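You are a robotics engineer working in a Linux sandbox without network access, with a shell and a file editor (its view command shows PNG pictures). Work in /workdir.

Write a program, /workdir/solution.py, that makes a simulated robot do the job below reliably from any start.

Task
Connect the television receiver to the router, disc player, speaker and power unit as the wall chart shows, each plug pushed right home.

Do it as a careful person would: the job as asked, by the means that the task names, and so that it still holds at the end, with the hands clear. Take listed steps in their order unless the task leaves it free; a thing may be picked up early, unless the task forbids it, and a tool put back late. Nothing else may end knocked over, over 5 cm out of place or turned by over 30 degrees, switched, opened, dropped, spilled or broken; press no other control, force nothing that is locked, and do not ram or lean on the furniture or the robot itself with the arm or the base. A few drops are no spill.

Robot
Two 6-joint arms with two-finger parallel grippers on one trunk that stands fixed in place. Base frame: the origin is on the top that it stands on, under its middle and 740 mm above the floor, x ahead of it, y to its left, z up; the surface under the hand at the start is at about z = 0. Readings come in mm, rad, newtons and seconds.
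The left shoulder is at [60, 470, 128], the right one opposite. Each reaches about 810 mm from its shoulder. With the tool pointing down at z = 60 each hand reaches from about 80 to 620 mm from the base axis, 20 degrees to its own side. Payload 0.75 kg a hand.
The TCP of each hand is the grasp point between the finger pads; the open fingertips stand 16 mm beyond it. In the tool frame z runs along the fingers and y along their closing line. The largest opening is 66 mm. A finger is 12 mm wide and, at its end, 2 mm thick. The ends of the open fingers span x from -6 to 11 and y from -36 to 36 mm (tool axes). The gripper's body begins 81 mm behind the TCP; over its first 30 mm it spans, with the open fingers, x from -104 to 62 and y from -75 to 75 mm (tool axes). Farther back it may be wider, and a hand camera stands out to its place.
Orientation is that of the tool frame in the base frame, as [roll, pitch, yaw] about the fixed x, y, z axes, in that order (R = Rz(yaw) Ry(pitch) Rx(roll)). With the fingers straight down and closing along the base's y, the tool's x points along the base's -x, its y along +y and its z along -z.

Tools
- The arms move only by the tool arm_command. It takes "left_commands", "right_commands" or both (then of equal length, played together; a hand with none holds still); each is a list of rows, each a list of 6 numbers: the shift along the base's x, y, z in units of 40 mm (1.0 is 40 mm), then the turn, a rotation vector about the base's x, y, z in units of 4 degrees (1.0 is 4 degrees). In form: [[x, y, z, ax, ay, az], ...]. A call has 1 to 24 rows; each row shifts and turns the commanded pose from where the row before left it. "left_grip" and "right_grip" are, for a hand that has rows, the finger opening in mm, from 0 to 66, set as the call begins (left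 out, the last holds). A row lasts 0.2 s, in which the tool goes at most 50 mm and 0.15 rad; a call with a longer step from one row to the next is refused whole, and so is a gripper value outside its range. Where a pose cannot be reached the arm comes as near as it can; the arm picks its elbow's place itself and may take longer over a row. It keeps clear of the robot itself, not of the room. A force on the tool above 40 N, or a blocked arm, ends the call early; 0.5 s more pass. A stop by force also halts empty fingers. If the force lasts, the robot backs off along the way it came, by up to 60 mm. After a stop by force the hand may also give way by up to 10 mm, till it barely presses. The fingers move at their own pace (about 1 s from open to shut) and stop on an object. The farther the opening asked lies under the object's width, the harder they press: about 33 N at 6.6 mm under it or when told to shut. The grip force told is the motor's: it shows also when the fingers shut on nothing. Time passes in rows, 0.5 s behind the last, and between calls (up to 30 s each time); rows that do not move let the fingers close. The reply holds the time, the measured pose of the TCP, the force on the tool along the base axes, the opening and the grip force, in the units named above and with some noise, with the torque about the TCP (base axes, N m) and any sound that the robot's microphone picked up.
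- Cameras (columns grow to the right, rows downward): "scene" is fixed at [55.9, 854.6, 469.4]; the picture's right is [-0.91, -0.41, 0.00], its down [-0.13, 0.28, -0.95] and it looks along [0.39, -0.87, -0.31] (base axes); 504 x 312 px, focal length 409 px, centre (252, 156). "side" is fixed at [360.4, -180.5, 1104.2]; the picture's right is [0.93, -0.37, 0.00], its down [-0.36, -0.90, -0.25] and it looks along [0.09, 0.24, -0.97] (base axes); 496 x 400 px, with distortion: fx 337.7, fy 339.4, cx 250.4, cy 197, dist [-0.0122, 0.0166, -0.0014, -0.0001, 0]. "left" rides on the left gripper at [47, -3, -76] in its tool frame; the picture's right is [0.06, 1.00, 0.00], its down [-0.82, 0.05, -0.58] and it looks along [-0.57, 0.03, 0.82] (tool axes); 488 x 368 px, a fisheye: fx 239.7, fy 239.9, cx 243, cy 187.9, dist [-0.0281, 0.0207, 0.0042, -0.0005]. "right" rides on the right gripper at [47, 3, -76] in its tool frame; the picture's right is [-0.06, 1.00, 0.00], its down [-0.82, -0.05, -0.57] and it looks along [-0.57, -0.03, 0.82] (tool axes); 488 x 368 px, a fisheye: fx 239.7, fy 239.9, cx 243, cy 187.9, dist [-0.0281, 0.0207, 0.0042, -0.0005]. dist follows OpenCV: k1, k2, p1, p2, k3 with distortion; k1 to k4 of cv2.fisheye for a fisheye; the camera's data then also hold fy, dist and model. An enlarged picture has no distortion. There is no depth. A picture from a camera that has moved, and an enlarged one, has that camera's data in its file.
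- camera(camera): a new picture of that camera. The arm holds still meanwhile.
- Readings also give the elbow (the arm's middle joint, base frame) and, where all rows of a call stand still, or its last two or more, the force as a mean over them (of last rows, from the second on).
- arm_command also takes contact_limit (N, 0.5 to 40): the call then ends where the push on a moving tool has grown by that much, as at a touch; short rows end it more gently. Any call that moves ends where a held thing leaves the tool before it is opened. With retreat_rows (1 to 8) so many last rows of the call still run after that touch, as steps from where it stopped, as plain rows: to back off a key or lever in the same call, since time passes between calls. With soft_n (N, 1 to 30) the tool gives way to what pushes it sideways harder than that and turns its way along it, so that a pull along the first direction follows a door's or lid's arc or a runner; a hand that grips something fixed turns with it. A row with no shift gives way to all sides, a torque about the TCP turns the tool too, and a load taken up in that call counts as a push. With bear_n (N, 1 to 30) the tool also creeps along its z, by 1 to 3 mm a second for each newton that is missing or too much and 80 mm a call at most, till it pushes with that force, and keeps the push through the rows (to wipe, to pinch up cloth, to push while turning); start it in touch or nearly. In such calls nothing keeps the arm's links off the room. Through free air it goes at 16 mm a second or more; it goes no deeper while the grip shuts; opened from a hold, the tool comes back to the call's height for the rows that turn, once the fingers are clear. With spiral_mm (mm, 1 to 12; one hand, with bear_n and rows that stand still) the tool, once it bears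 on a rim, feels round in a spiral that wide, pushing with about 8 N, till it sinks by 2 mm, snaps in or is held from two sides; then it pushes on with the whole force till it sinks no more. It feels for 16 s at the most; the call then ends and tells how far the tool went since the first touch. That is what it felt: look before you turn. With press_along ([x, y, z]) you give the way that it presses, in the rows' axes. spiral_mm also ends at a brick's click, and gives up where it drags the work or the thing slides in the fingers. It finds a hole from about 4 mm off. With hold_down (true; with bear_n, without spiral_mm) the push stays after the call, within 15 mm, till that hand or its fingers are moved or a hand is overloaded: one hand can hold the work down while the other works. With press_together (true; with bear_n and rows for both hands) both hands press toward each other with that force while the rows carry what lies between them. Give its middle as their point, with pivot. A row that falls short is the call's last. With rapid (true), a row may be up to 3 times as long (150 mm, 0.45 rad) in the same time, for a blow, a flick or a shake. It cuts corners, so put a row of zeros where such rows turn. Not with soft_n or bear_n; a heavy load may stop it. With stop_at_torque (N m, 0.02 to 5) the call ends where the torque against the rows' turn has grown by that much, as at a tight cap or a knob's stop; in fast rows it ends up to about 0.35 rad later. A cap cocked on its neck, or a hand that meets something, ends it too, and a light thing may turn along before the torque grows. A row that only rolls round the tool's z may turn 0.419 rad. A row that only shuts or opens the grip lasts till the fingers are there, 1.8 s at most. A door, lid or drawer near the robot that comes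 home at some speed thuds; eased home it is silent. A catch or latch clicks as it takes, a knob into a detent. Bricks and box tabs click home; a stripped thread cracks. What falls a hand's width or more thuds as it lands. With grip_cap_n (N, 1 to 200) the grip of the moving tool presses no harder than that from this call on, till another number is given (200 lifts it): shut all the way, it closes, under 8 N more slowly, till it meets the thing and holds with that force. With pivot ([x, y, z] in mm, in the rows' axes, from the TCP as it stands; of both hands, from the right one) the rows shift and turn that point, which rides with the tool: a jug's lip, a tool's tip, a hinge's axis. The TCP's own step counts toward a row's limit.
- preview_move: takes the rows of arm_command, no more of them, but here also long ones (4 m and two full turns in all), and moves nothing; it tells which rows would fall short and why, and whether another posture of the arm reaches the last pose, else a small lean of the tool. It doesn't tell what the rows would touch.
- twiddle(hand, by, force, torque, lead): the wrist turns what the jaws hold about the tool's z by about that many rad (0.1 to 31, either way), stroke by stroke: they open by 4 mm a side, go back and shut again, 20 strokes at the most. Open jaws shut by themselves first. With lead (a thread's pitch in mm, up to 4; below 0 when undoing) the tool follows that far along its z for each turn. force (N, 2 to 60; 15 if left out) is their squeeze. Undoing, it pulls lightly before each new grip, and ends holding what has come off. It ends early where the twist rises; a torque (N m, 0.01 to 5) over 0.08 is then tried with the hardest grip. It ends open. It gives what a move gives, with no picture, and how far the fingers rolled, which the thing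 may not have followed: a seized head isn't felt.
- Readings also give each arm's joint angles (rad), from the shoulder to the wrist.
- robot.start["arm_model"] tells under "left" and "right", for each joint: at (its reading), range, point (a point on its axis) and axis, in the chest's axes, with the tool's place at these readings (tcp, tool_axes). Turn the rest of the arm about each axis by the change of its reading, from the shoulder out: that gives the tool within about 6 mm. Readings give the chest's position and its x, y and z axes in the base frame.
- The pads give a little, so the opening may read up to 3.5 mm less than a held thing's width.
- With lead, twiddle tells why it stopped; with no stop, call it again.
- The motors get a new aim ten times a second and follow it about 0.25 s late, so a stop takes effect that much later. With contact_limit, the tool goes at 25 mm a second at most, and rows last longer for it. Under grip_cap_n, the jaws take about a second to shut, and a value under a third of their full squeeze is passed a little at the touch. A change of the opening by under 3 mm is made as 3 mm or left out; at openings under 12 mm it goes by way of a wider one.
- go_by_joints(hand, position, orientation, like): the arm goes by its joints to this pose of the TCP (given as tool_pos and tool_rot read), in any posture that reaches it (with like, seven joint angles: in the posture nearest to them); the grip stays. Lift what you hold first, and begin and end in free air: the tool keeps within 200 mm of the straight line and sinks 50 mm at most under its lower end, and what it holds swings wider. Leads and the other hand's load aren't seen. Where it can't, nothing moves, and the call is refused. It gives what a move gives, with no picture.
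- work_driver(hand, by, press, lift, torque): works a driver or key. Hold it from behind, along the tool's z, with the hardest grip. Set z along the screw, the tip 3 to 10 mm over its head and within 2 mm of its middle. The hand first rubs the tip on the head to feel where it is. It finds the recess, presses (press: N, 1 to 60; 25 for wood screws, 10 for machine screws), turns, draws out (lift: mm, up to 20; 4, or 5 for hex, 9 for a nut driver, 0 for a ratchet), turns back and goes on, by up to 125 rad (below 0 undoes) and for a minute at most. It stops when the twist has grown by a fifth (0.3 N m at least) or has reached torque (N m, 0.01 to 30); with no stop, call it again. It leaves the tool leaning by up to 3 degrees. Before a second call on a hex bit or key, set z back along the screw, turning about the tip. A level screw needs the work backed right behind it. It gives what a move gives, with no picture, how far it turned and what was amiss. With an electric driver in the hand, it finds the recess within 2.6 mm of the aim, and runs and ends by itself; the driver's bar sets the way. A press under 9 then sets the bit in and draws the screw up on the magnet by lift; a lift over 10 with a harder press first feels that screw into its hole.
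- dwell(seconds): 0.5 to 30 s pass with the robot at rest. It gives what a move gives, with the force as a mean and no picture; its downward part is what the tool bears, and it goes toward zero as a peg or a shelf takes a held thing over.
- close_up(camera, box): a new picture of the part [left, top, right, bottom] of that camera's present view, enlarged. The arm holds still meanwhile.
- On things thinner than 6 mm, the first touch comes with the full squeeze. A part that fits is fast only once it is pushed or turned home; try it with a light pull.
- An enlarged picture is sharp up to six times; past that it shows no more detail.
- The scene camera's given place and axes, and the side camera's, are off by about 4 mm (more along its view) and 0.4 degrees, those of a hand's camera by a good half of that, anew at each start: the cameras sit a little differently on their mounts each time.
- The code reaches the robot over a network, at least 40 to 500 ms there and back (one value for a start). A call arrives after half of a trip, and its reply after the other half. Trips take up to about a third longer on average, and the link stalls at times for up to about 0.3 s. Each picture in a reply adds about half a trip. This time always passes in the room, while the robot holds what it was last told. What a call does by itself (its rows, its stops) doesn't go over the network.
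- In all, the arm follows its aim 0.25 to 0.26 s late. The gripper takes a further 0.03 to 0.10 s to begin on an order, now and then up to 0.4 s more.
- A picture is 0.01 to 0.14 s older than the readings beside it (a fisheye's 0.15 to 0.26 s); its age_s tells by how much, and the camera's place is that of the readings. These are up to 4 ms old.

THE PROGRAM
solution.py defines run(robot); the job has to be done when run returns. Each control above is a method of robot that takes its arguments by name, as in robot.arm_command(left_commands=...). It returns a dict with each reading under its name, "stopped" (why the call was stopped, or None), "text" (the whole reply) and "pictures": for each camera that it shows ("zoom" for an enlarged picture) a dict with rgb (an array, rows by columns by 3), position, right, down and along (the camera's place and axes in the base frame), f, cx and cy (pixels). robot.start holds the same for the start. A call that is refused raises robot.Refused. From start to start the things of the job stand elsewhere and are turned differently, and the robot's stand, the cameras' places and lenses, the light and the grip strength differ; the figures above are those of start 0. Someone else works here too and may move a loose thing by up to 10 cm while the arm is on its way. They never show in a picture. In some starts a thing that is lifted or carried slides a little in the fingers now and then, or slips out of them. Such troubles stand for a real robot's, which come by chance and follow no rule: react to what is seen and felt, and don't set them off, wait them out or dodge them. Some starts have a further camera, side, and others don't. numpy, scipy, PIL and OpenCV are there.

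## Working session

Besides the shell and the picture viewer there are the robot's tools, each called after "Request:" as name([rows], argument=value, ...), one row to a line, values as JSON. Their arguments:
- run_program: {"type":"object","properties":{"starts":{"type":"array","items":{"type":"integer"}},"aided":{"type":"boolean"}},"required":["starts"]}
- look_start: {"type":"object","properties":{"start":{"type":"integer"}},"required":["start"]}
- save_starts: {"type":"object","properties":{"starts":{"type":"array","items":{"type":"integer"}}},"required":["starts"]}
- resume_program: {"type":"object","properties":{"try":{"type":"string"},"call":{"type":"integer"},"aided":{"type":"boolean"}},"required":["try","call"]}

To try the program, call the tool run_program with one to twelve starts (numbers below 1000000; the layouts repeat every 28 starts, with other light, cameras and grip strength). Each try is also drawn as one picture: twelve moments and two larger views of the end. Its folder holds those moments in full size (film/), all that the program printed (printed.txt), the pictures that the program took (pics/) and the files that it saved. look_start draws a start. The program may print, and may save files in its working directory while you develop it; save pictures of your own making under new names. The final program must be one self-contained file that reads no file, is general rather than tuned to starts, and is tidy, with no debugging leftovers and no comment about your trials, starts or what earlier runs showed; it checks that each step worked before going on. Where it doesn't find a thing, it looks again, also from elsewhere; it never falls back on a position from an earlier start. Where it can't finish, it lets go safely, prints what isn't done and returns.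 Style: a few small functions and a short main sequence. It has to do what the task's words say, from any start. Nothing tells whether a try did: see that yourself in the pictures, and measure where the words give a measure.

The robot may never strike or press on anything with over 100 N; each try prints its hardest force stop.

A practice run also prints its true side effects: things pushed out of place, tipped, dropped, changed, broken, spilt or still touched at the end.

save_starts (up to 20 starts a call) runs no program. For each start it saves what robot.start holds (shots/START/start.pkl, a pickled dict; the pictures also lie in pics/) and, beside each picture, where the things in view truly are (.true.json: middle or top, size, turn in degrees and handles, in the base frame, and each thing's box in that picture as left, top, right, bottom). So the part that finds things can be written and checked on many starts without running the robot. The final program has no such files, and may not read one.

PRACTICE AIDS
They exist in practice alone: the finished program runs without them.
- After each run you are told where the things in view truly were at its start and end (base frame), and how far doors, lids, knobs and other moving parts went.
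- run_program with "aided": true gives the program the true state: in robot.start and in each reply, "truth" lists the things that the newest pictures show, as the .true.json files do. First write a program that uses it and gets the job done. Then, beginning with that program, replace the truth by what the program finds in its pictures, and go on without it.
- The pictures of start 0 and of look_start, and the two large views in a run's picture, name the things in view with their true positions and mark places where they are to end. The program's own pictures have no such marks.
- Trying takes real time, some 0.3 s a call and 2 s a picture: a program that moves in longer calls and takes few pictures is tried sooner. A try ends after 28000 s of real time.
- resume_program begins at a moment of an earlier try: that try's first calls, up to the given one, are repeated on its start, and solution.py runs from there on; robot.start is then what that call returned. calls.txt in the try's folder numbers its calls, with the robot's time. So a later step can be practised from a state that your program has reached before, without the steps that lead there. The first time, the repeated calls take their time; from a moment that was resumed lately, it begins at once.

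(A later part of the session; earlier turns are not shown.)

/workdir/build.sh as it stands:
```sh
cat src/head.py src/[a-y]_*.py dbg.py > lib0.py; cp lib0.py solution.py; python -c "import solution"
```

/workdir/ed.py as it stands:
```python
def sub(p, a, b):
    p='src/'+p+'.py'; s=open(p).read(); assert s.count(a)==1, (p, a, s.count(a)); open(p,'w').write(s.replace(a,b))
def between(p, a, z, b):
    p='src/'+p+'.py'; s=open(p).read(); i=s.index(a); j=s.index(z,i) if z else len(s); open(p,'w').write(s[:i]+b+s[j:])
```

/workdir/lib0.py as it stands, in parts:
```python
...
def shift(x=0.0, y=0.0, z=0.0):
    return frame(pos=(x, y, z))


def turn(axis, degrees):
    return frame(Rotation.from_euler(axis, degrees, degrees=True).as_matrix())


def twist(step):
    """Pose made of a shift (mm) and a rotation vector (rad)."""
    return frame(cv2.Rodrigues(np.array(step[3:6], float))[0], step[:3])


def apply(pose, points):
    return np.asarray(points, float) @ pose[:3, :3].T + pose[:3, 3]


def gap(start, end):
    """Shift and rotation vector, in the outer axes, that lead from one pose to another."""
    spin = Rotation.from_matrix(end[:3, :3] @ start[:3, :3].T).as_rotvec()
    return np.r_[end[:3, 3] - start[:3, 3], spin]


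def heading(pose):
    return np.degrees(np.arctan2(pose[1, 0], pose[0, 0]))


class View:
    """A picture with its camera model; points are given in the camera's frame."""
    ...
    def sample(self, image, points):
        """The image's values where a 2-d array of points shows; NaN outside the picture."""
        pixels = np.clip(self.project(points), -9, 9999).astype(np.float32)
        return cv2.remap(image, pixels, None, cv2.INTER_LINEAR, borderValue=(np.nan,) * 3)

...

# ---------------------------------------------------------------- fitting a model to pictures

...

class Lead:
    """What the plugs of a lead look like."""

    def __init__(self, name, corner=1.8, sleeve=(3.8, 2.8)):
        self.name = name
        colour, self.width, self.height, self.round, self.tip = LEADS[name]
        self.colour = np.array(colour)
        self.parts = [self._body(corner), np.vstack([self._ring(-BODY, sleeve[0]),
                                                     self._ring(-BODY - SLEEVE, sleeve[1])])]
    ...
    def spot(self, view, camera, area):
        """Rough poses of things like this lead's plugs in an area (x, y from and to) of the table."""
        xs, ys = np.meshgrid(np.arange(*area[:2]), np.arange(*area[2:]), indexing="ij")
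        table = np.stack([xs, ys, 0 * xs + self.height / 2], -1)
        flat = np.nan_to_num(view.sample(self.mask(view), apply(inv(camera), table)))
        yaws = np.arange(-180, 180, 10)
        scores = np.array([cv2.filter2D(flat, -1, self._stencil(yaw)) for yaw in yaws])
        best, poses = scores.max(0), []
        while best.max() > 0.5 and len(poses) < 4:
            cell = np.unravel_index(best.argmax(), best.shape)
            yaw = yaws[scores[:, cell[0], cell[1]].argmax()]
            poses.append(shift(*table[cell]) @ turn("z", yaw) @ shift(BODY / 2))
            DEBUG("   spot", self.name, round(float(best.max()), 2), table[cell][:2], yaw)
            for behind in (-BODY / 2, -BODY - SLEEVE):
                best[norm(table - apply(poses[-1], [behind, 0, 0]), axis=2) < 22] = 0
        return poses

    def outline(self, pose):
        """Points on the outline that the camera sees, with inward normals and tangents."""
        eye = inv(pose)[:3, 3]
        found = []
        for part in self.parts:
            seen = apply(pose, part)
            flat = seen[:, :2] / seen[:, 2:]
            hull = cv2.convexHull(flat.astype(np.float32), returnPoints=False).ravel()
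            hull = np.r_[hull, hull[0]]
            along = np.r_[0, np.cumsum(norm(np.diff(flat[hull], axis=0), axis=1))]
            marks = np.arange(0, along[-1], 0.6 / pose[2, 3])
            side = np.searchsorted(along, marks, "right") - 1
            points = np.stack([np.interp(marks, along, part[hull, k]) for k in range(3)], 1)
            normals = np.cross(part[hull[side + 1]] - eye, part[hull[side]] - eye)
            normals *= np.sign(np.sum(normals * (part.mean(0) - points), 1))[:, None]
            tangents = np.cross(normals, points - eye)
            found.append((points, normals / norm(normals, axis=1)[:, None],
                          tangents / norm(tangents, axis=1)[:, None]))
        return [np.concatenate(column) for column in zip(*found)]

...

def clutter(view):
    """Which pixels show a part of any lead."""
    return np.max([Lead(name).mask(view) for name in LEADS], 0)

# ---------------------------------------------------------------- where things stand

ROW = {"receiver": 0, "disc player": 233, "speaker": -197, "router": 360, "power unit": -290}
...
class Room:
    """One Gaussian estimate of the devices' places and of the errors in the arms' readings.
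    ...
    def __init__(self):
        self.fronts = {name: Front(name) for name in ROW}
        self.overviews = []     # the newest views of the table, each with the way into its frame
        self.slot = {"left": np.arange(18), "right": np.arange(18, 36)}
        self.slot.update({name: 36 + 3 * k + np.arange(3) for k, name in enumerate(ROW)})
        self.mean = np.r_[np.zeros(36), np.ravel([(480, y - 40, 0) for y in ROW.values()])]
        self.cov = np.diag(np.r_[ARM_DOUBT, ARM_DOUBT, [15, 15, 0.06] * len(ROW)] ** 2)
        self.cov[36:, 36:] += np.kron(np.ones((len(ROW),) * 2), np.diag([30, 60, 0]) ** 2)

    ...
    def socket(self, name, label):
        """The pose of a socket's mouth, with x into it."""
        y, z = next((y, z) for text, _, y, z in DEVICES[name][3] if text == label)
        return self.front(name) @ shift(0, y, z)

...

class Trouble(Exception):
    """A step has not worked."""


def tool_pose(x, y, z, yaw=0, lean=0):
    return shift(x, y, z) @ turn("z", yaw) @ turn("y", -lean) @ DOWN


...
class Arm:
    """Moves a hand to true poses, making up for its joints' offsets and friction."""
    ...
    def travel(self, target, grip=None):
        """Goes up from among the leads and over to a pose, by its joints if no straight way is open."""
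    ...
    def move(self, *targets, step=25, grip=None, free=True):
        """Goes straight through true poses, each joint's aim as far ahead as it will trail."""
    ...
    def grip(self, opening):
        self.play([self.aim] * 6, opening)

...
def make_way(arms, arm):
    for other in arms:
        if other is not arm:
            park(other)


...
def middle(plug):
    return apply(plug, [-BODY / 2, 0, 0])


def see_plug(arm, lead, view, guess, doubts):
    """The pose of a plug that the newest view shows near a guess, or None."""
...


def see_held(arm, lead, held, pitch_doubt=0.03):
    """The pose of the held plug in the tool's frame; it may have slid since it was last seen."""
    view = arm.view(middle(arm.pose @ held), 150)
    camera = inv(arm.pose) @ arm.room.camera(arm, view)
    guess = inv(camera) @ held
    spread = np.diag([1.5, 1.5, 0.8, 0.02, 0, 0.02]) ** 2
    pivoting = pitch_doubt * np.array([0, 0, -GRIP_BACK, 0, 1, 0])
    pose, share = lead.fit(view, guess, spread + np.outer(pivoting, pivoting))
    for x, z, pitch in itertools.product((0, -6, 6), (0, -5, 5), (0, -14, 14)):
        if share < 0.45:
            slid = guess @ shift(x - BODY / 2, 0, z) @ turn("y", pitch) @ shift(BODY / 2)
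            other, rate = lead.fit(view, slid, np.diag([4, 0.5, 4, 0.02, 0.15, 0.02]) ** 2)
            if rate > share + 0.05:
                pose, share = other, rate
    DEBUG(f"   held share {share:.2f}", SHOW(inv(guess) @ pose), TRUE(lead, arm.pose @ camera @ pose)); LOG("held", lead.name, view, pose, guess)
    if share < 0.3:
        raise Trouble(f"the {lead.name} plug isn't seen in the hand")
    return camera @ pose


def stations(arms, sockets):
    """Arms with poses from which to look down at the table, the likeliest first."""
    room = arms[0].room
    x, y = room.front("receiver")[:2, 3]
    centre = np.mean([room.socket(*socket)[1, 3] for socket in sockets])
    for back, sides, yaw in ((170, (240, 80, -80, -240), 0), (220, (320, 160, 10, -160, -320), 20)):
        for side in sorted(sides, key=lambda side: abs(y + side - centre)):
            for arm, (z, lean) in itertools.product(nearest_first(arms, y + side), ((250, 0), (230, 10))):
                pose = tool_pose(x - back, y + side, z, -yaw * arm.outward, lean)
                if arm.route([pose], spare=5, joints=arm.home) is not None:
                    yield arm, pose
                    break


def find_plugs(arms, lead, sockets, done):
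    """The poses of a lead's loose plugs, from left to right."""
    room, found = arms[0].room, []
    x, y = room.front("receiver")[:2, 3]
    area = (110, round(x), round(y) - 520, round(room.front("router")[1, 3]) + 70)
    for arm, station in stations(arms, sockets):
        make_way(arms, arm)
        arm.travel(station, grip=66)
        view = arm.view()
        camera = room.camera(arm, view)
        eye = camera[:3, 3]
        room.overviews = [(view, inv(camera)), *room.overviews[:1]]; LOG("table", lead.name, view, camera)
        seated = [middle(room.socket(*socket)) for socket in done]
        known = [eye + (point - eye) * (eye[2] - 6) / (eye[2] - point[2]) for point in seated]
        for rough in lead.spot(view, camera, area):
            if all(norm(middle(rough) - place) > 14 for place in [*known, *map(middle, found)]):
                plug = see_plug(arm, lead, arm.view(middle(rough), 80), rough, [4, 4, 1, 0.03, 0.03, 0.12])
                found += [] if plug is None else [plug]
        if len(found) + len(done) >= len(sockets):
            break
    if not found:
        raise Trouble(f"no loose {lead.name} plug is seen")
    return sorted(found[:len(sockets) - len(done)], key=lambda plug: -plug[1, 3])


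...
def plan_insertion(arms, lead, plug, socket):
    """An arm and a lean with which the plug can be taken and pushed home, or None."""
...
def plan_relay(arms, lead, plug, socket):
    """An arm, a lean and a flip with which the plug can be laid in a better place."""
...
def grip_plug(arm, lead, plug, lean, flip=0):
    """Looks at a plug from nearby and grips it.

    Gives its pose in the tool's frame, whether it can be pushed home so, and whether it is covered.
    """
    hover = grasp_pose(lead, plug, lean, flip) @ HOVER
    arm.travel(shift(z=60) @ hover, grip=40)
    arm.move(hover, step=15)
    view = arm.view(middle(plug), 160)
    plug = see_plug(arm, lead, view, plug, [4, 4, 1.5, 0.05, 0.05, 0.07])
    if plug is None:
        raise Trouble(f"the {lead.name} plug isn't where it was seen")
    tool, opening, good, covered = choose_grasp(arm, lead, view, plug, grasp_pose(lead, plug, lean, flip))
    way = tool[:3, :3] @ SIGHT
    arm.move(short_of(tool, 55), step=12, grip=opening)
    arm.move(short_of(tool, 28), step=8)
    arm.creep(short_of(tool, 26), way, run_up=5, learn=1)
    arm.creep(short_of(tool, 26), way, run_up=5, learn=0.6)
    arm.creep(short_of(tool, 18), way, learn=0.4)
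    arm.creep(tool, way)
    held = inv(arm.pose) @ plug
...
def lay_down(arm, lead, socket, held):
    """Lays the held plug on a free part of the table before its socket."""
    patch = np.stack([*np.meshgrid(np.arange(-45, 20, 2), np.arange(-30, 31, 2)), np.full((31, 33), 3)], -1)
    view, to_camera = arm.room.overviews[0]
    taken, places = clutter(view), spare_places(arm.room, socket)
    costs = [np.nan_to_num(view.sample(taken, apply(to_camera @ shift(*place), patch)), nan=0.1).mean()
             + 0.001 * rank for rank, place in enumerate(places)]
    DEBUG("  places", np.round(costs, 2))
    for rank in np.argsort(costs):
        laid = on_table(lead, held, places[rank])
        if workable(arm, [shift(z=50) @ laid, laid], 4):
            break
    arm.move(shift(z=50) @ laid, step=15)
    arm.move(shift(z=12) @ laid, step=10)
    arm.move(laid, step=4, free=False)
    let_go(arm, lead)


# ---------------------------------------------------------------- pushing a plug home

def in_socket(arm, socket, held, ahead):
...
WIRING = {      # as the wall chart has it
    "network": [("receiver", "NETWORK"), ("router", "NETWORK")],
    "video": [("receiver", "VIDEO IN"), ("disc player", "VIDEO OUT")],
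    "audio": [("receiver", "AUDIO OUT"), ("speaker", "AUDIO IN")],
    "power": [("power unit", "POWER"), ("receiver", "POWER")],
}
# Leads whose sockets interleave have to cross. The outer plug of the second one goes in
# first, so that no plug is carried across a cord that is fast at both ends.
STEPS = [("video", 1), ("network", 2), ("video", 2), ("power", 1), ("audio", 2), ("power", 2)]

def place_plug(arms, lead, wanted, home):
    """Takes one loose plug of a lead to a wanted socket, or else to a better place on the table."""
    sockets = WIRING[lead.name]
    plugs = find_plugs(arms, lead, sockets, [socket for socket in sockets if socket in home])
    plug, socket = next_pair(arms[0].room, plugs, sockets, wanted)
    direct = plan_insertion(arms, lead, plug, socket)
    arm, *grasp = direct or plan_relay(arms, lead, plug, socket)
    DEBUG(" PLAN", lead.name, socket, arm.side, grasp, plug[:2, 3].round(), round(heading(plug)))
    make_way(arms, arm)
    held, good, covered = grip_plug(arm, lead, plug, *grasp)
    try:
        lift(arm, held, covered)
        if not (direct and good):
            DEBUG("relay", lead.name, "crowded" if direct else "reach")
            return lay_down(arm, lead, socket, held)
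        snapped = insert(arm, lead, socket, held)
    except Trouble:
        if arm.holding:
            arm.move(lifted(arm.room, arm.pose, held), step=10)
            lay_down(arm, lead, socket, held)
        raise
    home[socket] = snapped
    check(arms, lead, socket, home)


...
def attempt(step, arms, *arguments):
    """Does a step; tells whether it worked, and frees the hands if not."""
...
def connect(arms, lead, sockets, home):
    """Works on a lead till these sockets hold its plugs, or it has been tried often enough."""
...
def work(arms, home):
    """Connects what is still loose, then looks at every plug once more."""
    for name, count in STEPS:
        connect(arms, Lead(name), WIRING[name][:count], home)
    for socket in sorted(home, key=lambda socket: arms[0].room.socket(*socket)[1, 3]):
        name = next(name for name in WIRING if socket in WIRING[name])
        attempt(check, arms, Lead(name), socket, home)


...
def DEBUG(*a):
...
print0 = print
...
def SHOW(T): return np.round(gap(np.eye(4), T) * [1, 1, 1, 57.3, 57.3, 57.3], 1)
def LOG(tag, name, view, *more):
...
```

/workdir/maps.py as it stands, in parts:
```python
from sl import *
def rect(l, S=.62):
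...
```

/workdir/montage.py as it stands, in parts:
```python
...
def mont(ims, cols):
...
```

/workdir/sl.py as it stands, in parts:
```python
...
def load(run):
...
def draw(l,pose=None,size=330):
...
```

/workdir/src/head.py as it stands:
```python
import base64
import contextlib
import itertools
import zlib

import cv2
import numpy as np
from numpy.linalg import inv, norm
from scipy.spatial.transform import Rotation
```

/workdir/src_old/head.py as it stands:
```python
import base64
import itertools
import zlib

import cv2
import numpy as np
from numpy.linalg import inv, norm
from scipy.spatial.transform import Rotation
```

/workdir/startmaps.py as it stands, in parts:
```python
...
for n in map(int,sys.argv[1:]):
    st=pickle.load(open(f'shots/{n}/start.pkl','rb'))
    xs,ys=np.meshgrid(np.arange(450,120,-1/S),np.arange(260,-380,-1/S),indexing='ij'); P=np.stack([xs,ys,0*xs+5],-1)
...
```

View /workdir/v/a.png

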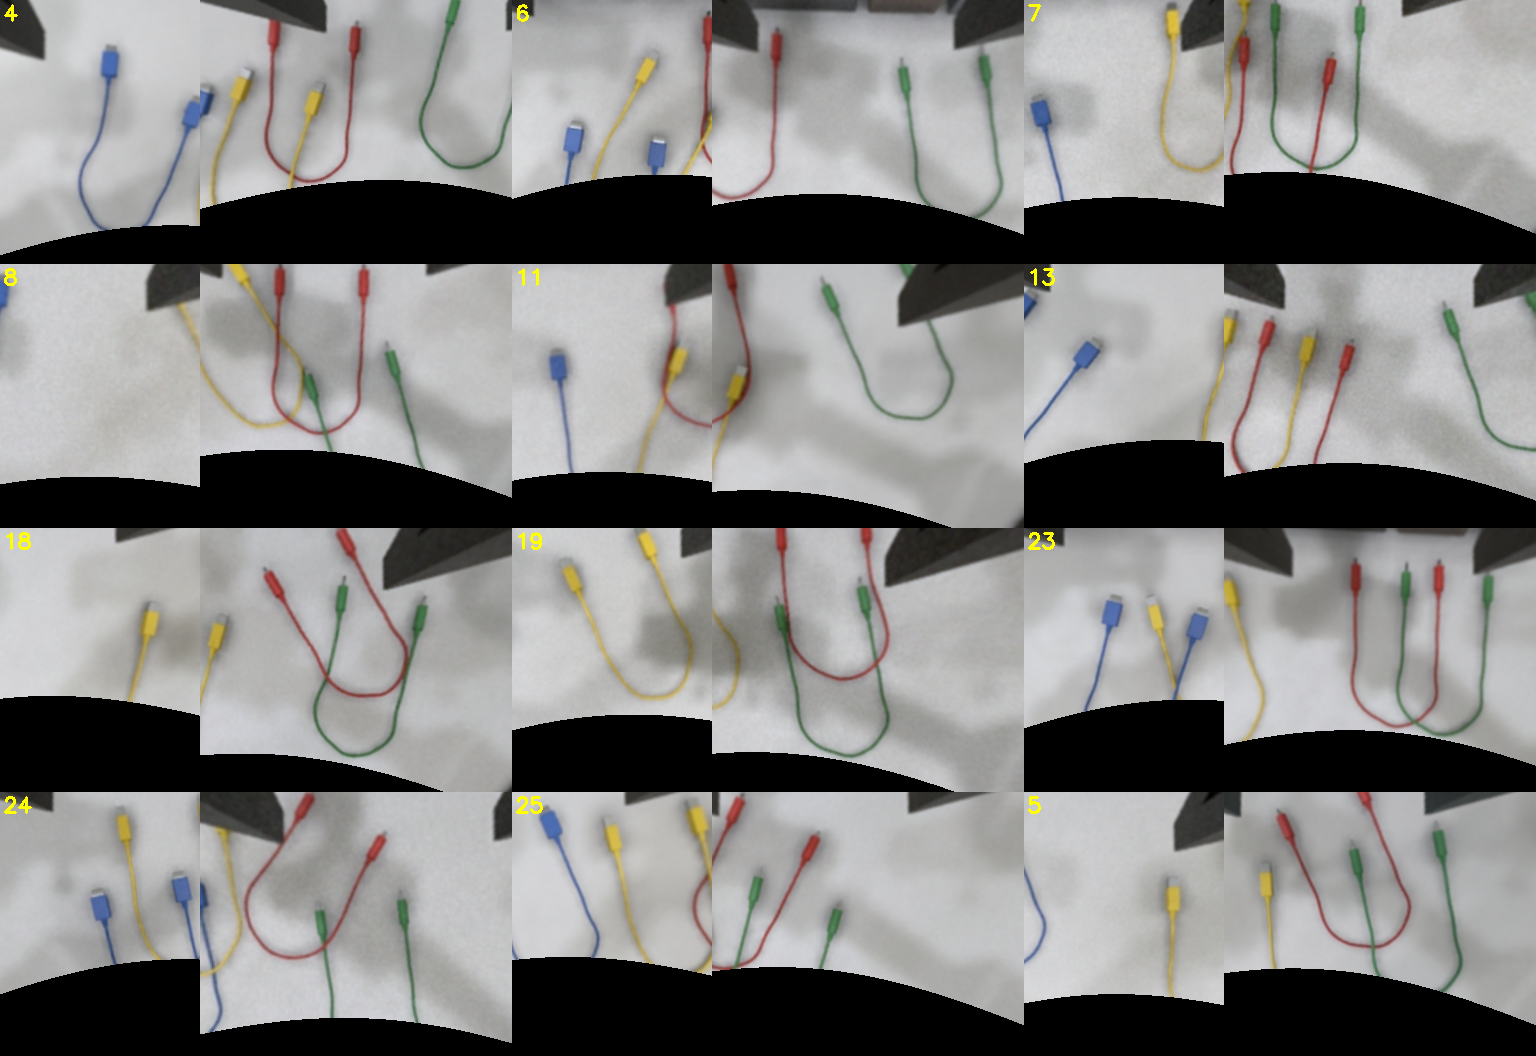

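```bash
cd /workdir; python maps.py 34_32:0:200; cp v/a.png v/b.png; python sl.py 34_32 83 200 held plug; python - <<'E'
import pickle,cv2,numpy as np
from sl import *
L=[l for l in load('34_32') if 83<=l[3]<=200 and (l[0]=='held' or l[3] in (83,191))]
a=np.hstack([draw(l,size=220) for l in L[:7]]); b=cv2.imread('v/b.png')
s=cv2.resize(cv2.imread('start0/pics/000_side.png'),None,None,.9,.9)
w=max(a.shape[1],b.shape[1]); 
b[-s.shape[0]//2*0-248:, -310:]=cv2.resize(s,(310,248))
cv2.imwrite('v/a.png',np.vstack([np.pad(x,((0,0),(0,w-x.shape[1]),(0,0))) for x in (b,a)]))
E
```

```text
(no output)
```

View /workdir/v/a.png

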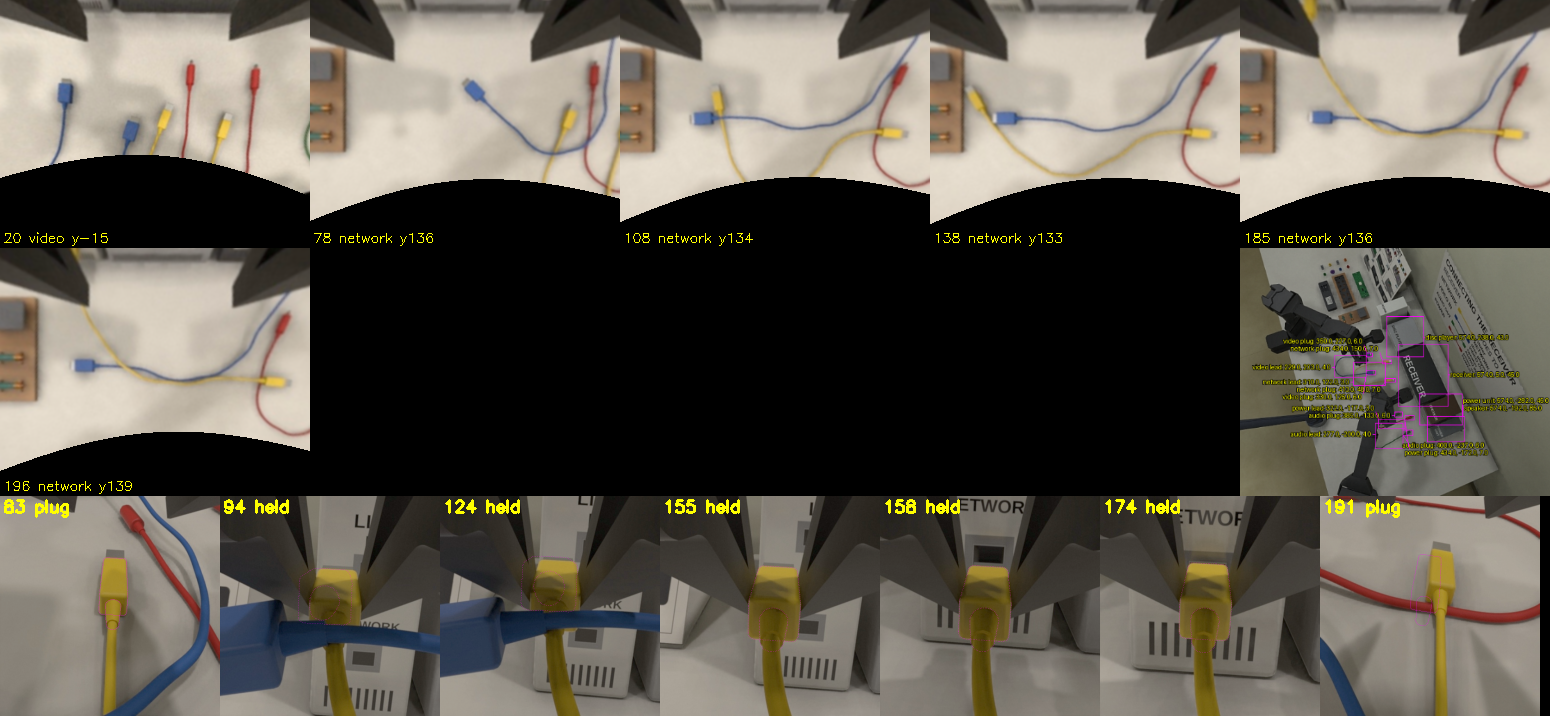

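```bash
cd /workdir; python - <<'E'
import pickle
from lib0 import *
from montage import mont
ims=[]
for n in range(28):
    st=pickle.load(open(f'shots/{n}/start.pkl','rb'))
    if 'side' not in st['pictures'] or len(ims)>=4: continue
    v=View(st['pictures']['side']); S=0.62
    xs,ys=np.meshgrid(np.arange(560,-120,-1/S),np.arange(620,-620,-1/S),indexing='ij'); P=np.stack([xs,ys,0*xs],-1)
    im=np.nan_to_num(v.sample(v.rgb,apply(inv(v.pose),P))); im=(255*np.clip(im[:,:,::-1]/np.percentile(im,95)*.8,0,1)**.8).astype(np.uint8).copy()
    for x in range(0,501,100):
        for y in range(-600,601,100): cv2.circle(im,(int((620-y)*S),int((560-x)*S)),3 if x==0 and y==0 else 1,(255,0,255),-1)
    cv2.putText(im,str(n),(3,20),0,.7,(0,255,255),2); ims.append(im)
cv2.imwrite('v/a.png',mont(ims,2))
E
```

```text
(no output)
```

View /workdir/v/a.png

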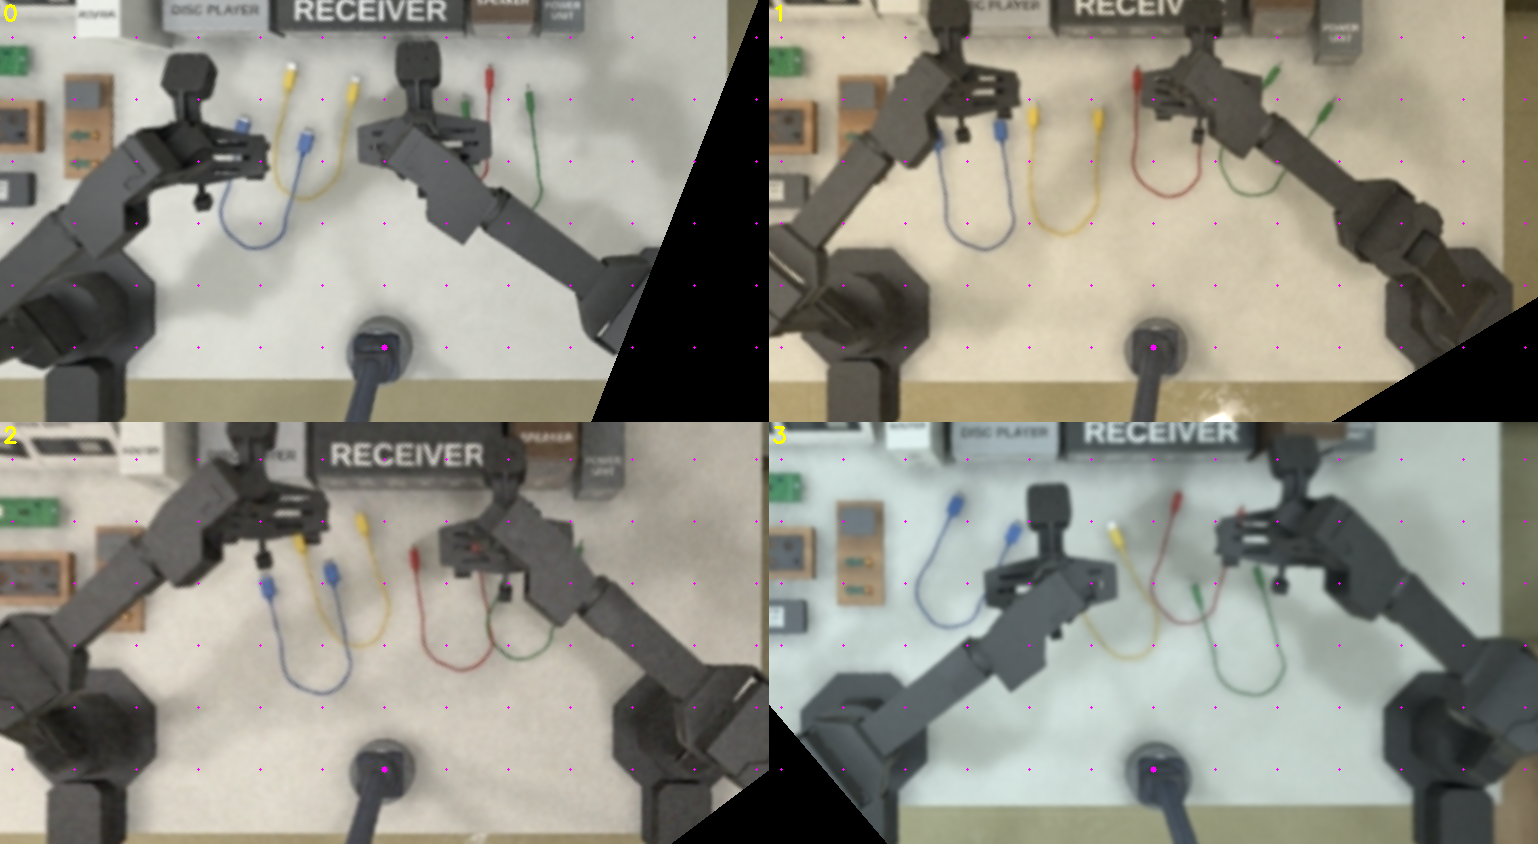

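```bash
cd /workdir; cp -r src src_v034; python - <<'E'
from ed import *
sub('d_plugs','''        xs, ys = np.meshgrid(np.arange(*area[:2]), np.arange(*area[2:]), indexing="ij")
        table = np.stack([xs, ys, 0 * xs + self.height / 2], -1)
        flat = np.nan_to_num(view.sample(self.mask(view), apply(inv(camera), table)))
''','''        table = table_grid(area, self.height / 2)
        flat = np.nan_to_num(view.sample(self.mask(view), apply(inv(camera), table)))
''')
sub('d_plugs','''class Lead:''','''def table_grid(area, z):
    """Points a millimetre apart over an area (x from and to, y from and to) of the table."""
    xs, ys = np.meshgrid(np.arange(*area[:2]), np.arange(*area[2:]), indexing="ij")
    return np.stack([xs, ys, 0 * xs + z], -1)


def distance_to(zone):
    return cv2.distanceTransform((~zone).astype(np.uint8), cv2.DIST_L2, 5).clip(0, 999)


class Lead:''')
sub('d_plugs','''    def outline(self, pose):''','''    def cord(self, view, camera, area):
        """A free place on the cord, far from its plugs, with x along it; and the lead's greatest x."""
        table = table_grid(area, 2.5)
        own, taken = (view.sample(mask, apply(inv(camera), table)) > 0.4
                      for mask in (self.mask(view), clutter(view)))
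        _, labels, sizes, _ = cv2.connectedComponentsWithStats(own.astype(np.uint8))
        others, own = taken & ~own, own & (sizes[labels, cv2.CC_STAT_AREA] > 120)
        if not own.any():
            raise Trouble(f"the {self.name} lead isn't seen")
        merit = distance_to(distance_to(~own) > 5) - 8 * np.clip(20 - distance_to(others), 0, None)
        points = table[own]
        near = points[norm(points - points[merit[own].argmax()], axis=1) < 11]
        along = np.linalg.svd(near - near.mean(0))[2][0]
        return twist([*near.mean(0), 0, 0, np.arctan2(along[1], along[0])]), points[:, 0].max()

    def outline(self, pose):''')
sub('d_plugs',"\n\n\n\ndef clutter","\n\n\ndef clutter")
sub('f_arm','''class Trouble(Exception):
    """A step has not worked."""


''','')
open('src/head.py','a').write('''
class Trouble(Exception):
    """A step has not worked."""


''')
between('g_look',"def find_plugs(","        eye = camera","""def overview(arms, arm, station):
    \"\"\"A view of the table, its camera's pose, and the area in which leads may lie.\"\"\"
    room = arm.room
    make_way(arms, arm)
    arm.travel(station, grip=66)
    view = arm.view()
    camera = room.camera(arm, view)
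    room.overview = view, inv(camera); LOG("table", "", view, camera)
    x, y = room.front("receiver")[:2, 3]
    return view, camera, (round(x) - 480, round(x), round(y) - 520, round(y) + 430)


def find_plugs(arms, lead, sockets, done):
    \"\"\"The poses of a lead's loose plugs, from left to right.\"\"\"
    room, found = arms[0].room, []
    for arm, station in stations(arms, sockets):
        view, camera, area = overview(arms, arm, station)
""")
sub('g_look','''        room.overviews = [(view, inv(camera)), *room.overviews[:1]]; LOG("table", lead.name, view, camera)
''','')
sub('e_room',"self.overviews = []     # the newest views of the table, each with the way into its frame","self.overview = None    # the newest view of the table, and the way into its frame")
sub('i_hand',"arm.room.overviews[0]","arm.room.overview")
sub('g_look',"((170, (240, 80, -80, -240), 0), (220, (320, 160, 10, -160, -320), 20))","((220, (240, 80, -80, -240), 0), (160, (320, 160, 10, -160, -320), 20),\n                             (330, (240, 80, -80, -240), -15))")
sub('g_look','''def see_held(''','''def see_plug_near(arm, lead, view, guess):
    """The pose of a plug that lies on the table at a guess or near it."""
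    doubts = [4, 4, 1.5, 0.05, 0.05, 0.07]
    plug = see_plug(arm, lead, view, guess, doubts)
    if plug is None:
        area = np.round(np.repeat(middle(guess)[:2], 2) + [-60, 60, -60, 60])
        for rough in lead.spot(view, arm.room.camera(arm, view), area):
            if plug is None and norm(gap(guess, rough) * [1, 1, 0, 0, 0, 50]) < 28:
                plug = see_plug(arm, lead, view, rough, doubts)
    if plug is None:
        raise Trouble(f"the {lead.name} plug isn't where it was seen")
    return plug


def see_held(''')
sub('i_hand','''    plug = see_plug(arm, lead, view, plug, [4, 4, 1.5, 0.05, 0.05, 0.07])
    if plug is None:
        raise Trouble(f"the {lead.name} plug isn't where it was seen")
''','''    plug = see_plug_near(arm, lead, view, plug)
''')
sub('i_hand','''# ---------------------------------------------------------------- pushing a plug home
''','''def drag(arm, cord, x, y):
    """Pinches a cord where it lies and draws it over the table to a place."""
    yaw = (heading(cord) + 70 * arm.outward + 90) % 180 - 90 - 70 * arm.outward
    pinch = tool_pose(*cord[:2, 3], 16, yaw)
    arm.travel(shift(z=70) @ pinch, grip=28)
    arm.move(shift(z=15) @ pinch, step=12)
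    arm.move(shift(z=-5) @ pinch, step=5, free=False)
    arm.grip(0)
    DEBUG("  pinched", arm.opening, SHOW(inv(pinch) @ arm.pose), arm.reply[arm.side + "_ft_force"])
    arm.move(shift(z=15) @ pinch, step=5, free=False)
    arm.move(tool_pose(x, y, 31, -90 * arm.outward), step=10)
    arm.move(shift(z=-10) @ arm.pose, step=5, free=False)
    arm.grip(28)
    arm.move(shift(z=70) @ arm.pose, step=15)


# ---------------------------------------------------------------- pushing a plug home
''')
between('j_job',"# Leads whose sockets","def place_plug",'''# The leads have to cross in pairs. The upper one of a pair is drawn back out of the way,
# and laid over the lower one when that is fast, so that no cord is caught under another.
LOWER, UPPER = ("power", "network"), ("video", "audio")


def draw_back(arms, lead):
    """Draws a loose lead back, till it lies clear of where the other cords will hang."""
    room = arms[0].room
    x, y = room.front("receiver")[:2, 3]
    arm = arms[0 if room.socket(*WIRING[lead.name][1])[1, 3] > y else 1]
    for _ in range(3):
        cord, front = lead.cord(*overview(arms, arm, tool_pose(x - 290, y + 230 * arm.outward, 250)))
        DEBUG("  cord", lead.name, SHOW(cord), front)
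        if front < x - 185:
            return
        drag(arm, cord, x - 420, 250 * arm.outward)


''')
sub('j_job','''    for name, count in STEPS:
        connect(arms, Lead(name), WIRING[name][:count], home)
''','''    for name in UPPER:
        if not set(WIRING[name]) & set(home):
            attempt(draw_back, arms, Lead(name))
    for name in LOWER + UPPER:
        connect(arms, Lead(name), WIRING[name], home)
''')
E
sh build.sh; cat > cover.py <<'E'
import pickle,sys
from lib0 import *
from multiprocessing import Pool
class F:
    def __init__(s, st): s.start = st
st=pickle.load(open('shots/4/start.pkl','rb')); room=Room(); arms=[Arm(F(st),s,room) for s in('left','right')]
def one(a):
    x0,y0,name,k,x,y=a
    for n,dy in ROW.items(): room.mean[room.slot[n]]=x0,y0+dy,0
    lead=Lead(name); s=''
    for h in range(-180,180,30):
        plug=shift(x,y,6)@turn('z',h)@shift(15); sock=WIRING[name][k]
        if plan_insertion(arms,lead,plug,sock): s+='D'; continue
        try: plan_relay(arms,lead,plug,sock); s+='r'
        except Trouble: s+='.'
    return s
if __name__=='__main__':
    with Pool(8) as p:
        for x0,y0,name,k,ys in ((499,-45,'video',0,(330,250,170,90,0)),(449,-45,'audio',0,(0,-90,-170,-250,-330))):
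            print0(name,x0,ys)
            for x in (x0-70,x0-140,x0-220,x0-300,x0-370): print0(x,*p.map(one,[(x0,y0,name,k,x,y) for y in ys]))
E
nproc; time OMP_NUM_THREADS=1 python cover.py
```

```text
2
video 499 (330, 250, 170, 90, 0)
429 ....DDDD.... .r....DDD... .rrrDDDDDrrr .rrrDDDDDrrr rrr.DDDDD...
359 rrDDDDDDDDD. rDDDDDDDDDDr DDDDDDDDDDDr DDDDDDDDDDDr rDDDDDDDDDDD
279 DDDDDDDDDDDr DDDDDDDDDDrr DDDDDDDDDDDr DDDDDDDDDDDr DDDDDDDDDDDD
199 DDDDrrDDDDrr DDDDDDDDDDrr DDDDDDDDDDDr DDDDDDDDDDDD DDDDDDDDDDDD
129 DDrrrrDDDDrr DDDrrDDDDDrr DDDDDDDDDDDr DDDDDDDDDDDD DDDDDDDDDDDD
audio 449 (0, -90, -170, -250, -330)
379 ...rDDDDD..r .rrrDDDDDrrr ....DDDD...r .....DDD.... ....DDDDDD..
309 DrDDDDDDDDDD DrDDDDDDDDDD DrrDDDDDDDDr rrDDDDDDDDDr rrDDDDDDDDDD
229 DDDDDDDDDDDD DDDDDDDDDDDD DrDDDDDDDDDD DrrDDDDDDDDD DrDDDDDDDDDD
149 DDDDDDDDDDDD DDDDDDDDDDDD DrDDDDDDDDDD DrrDDDDDDDDD DrrDDDrrrrDD
79 DDDDDDDDDDDD DDDDDDDDDDDD DDDDDDDDDDDD DrrDDDDDDDDD DrrrDDDrrrrD
real	1m15.175s
user	2m19.082s
sys	0m0.211s
```

```bash
cd /workdir; ls; cat build.sh; wc -l src/*.py dbg.py solution.py
```

```text
build.sh
calib_face.py
calib_face2.py
calib_face3.py
calib_finger.py
calib_finger2.py
calib_plug.py
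calib_plug2.py
calib_size.py
calib_words.py
cam0.py
cover.py
dbg.py
e1.py
ed.py
ehead.py
errs.py
ex_head.py
faceavg.pkl
facefits.pkl
facefits2.pkl
fing.py
fingers.pkl
geo.py
held1.pkl
ident.py
ident2.py
ident3.pkl
ident3.py
ident3fit.pkl
iksurvey.py
kin0.py
lag.py
lay.py
layplot.py
lib0.py
maps.py
montage.py
mounts.py
pics
plugfits.pkl
q.py
rect0.py
runs
shots
showlog.py
sl.py
sm.py
solution.py
src
src_old
src_v034
start0
startmaps.py
survey3.pkl
t1.py
t2.py
t3.py
t4.py
tcommon.py
tf.py
tr.sh
ts.py
tspot.py
v
words.txt
cat src/head.py src/[a-y]_*.py dbg.py > lib0.py; cp lib0.py solution.py; python -c "import solution"
    66 src/a_geometry.py
   110 src/b_faces.py
   110 src/c_fit.py
   163 src/d_plugs.py
   146 src/e_room.py
   197 src/f_arm.py
   161 src/g_look.py
   104 src/h_plan.py
    16 src/head.py
   230 src/i_hand.py
   113 src/j_job.py
    56 dbg.py
  1472 solution.py
  2944 total
```

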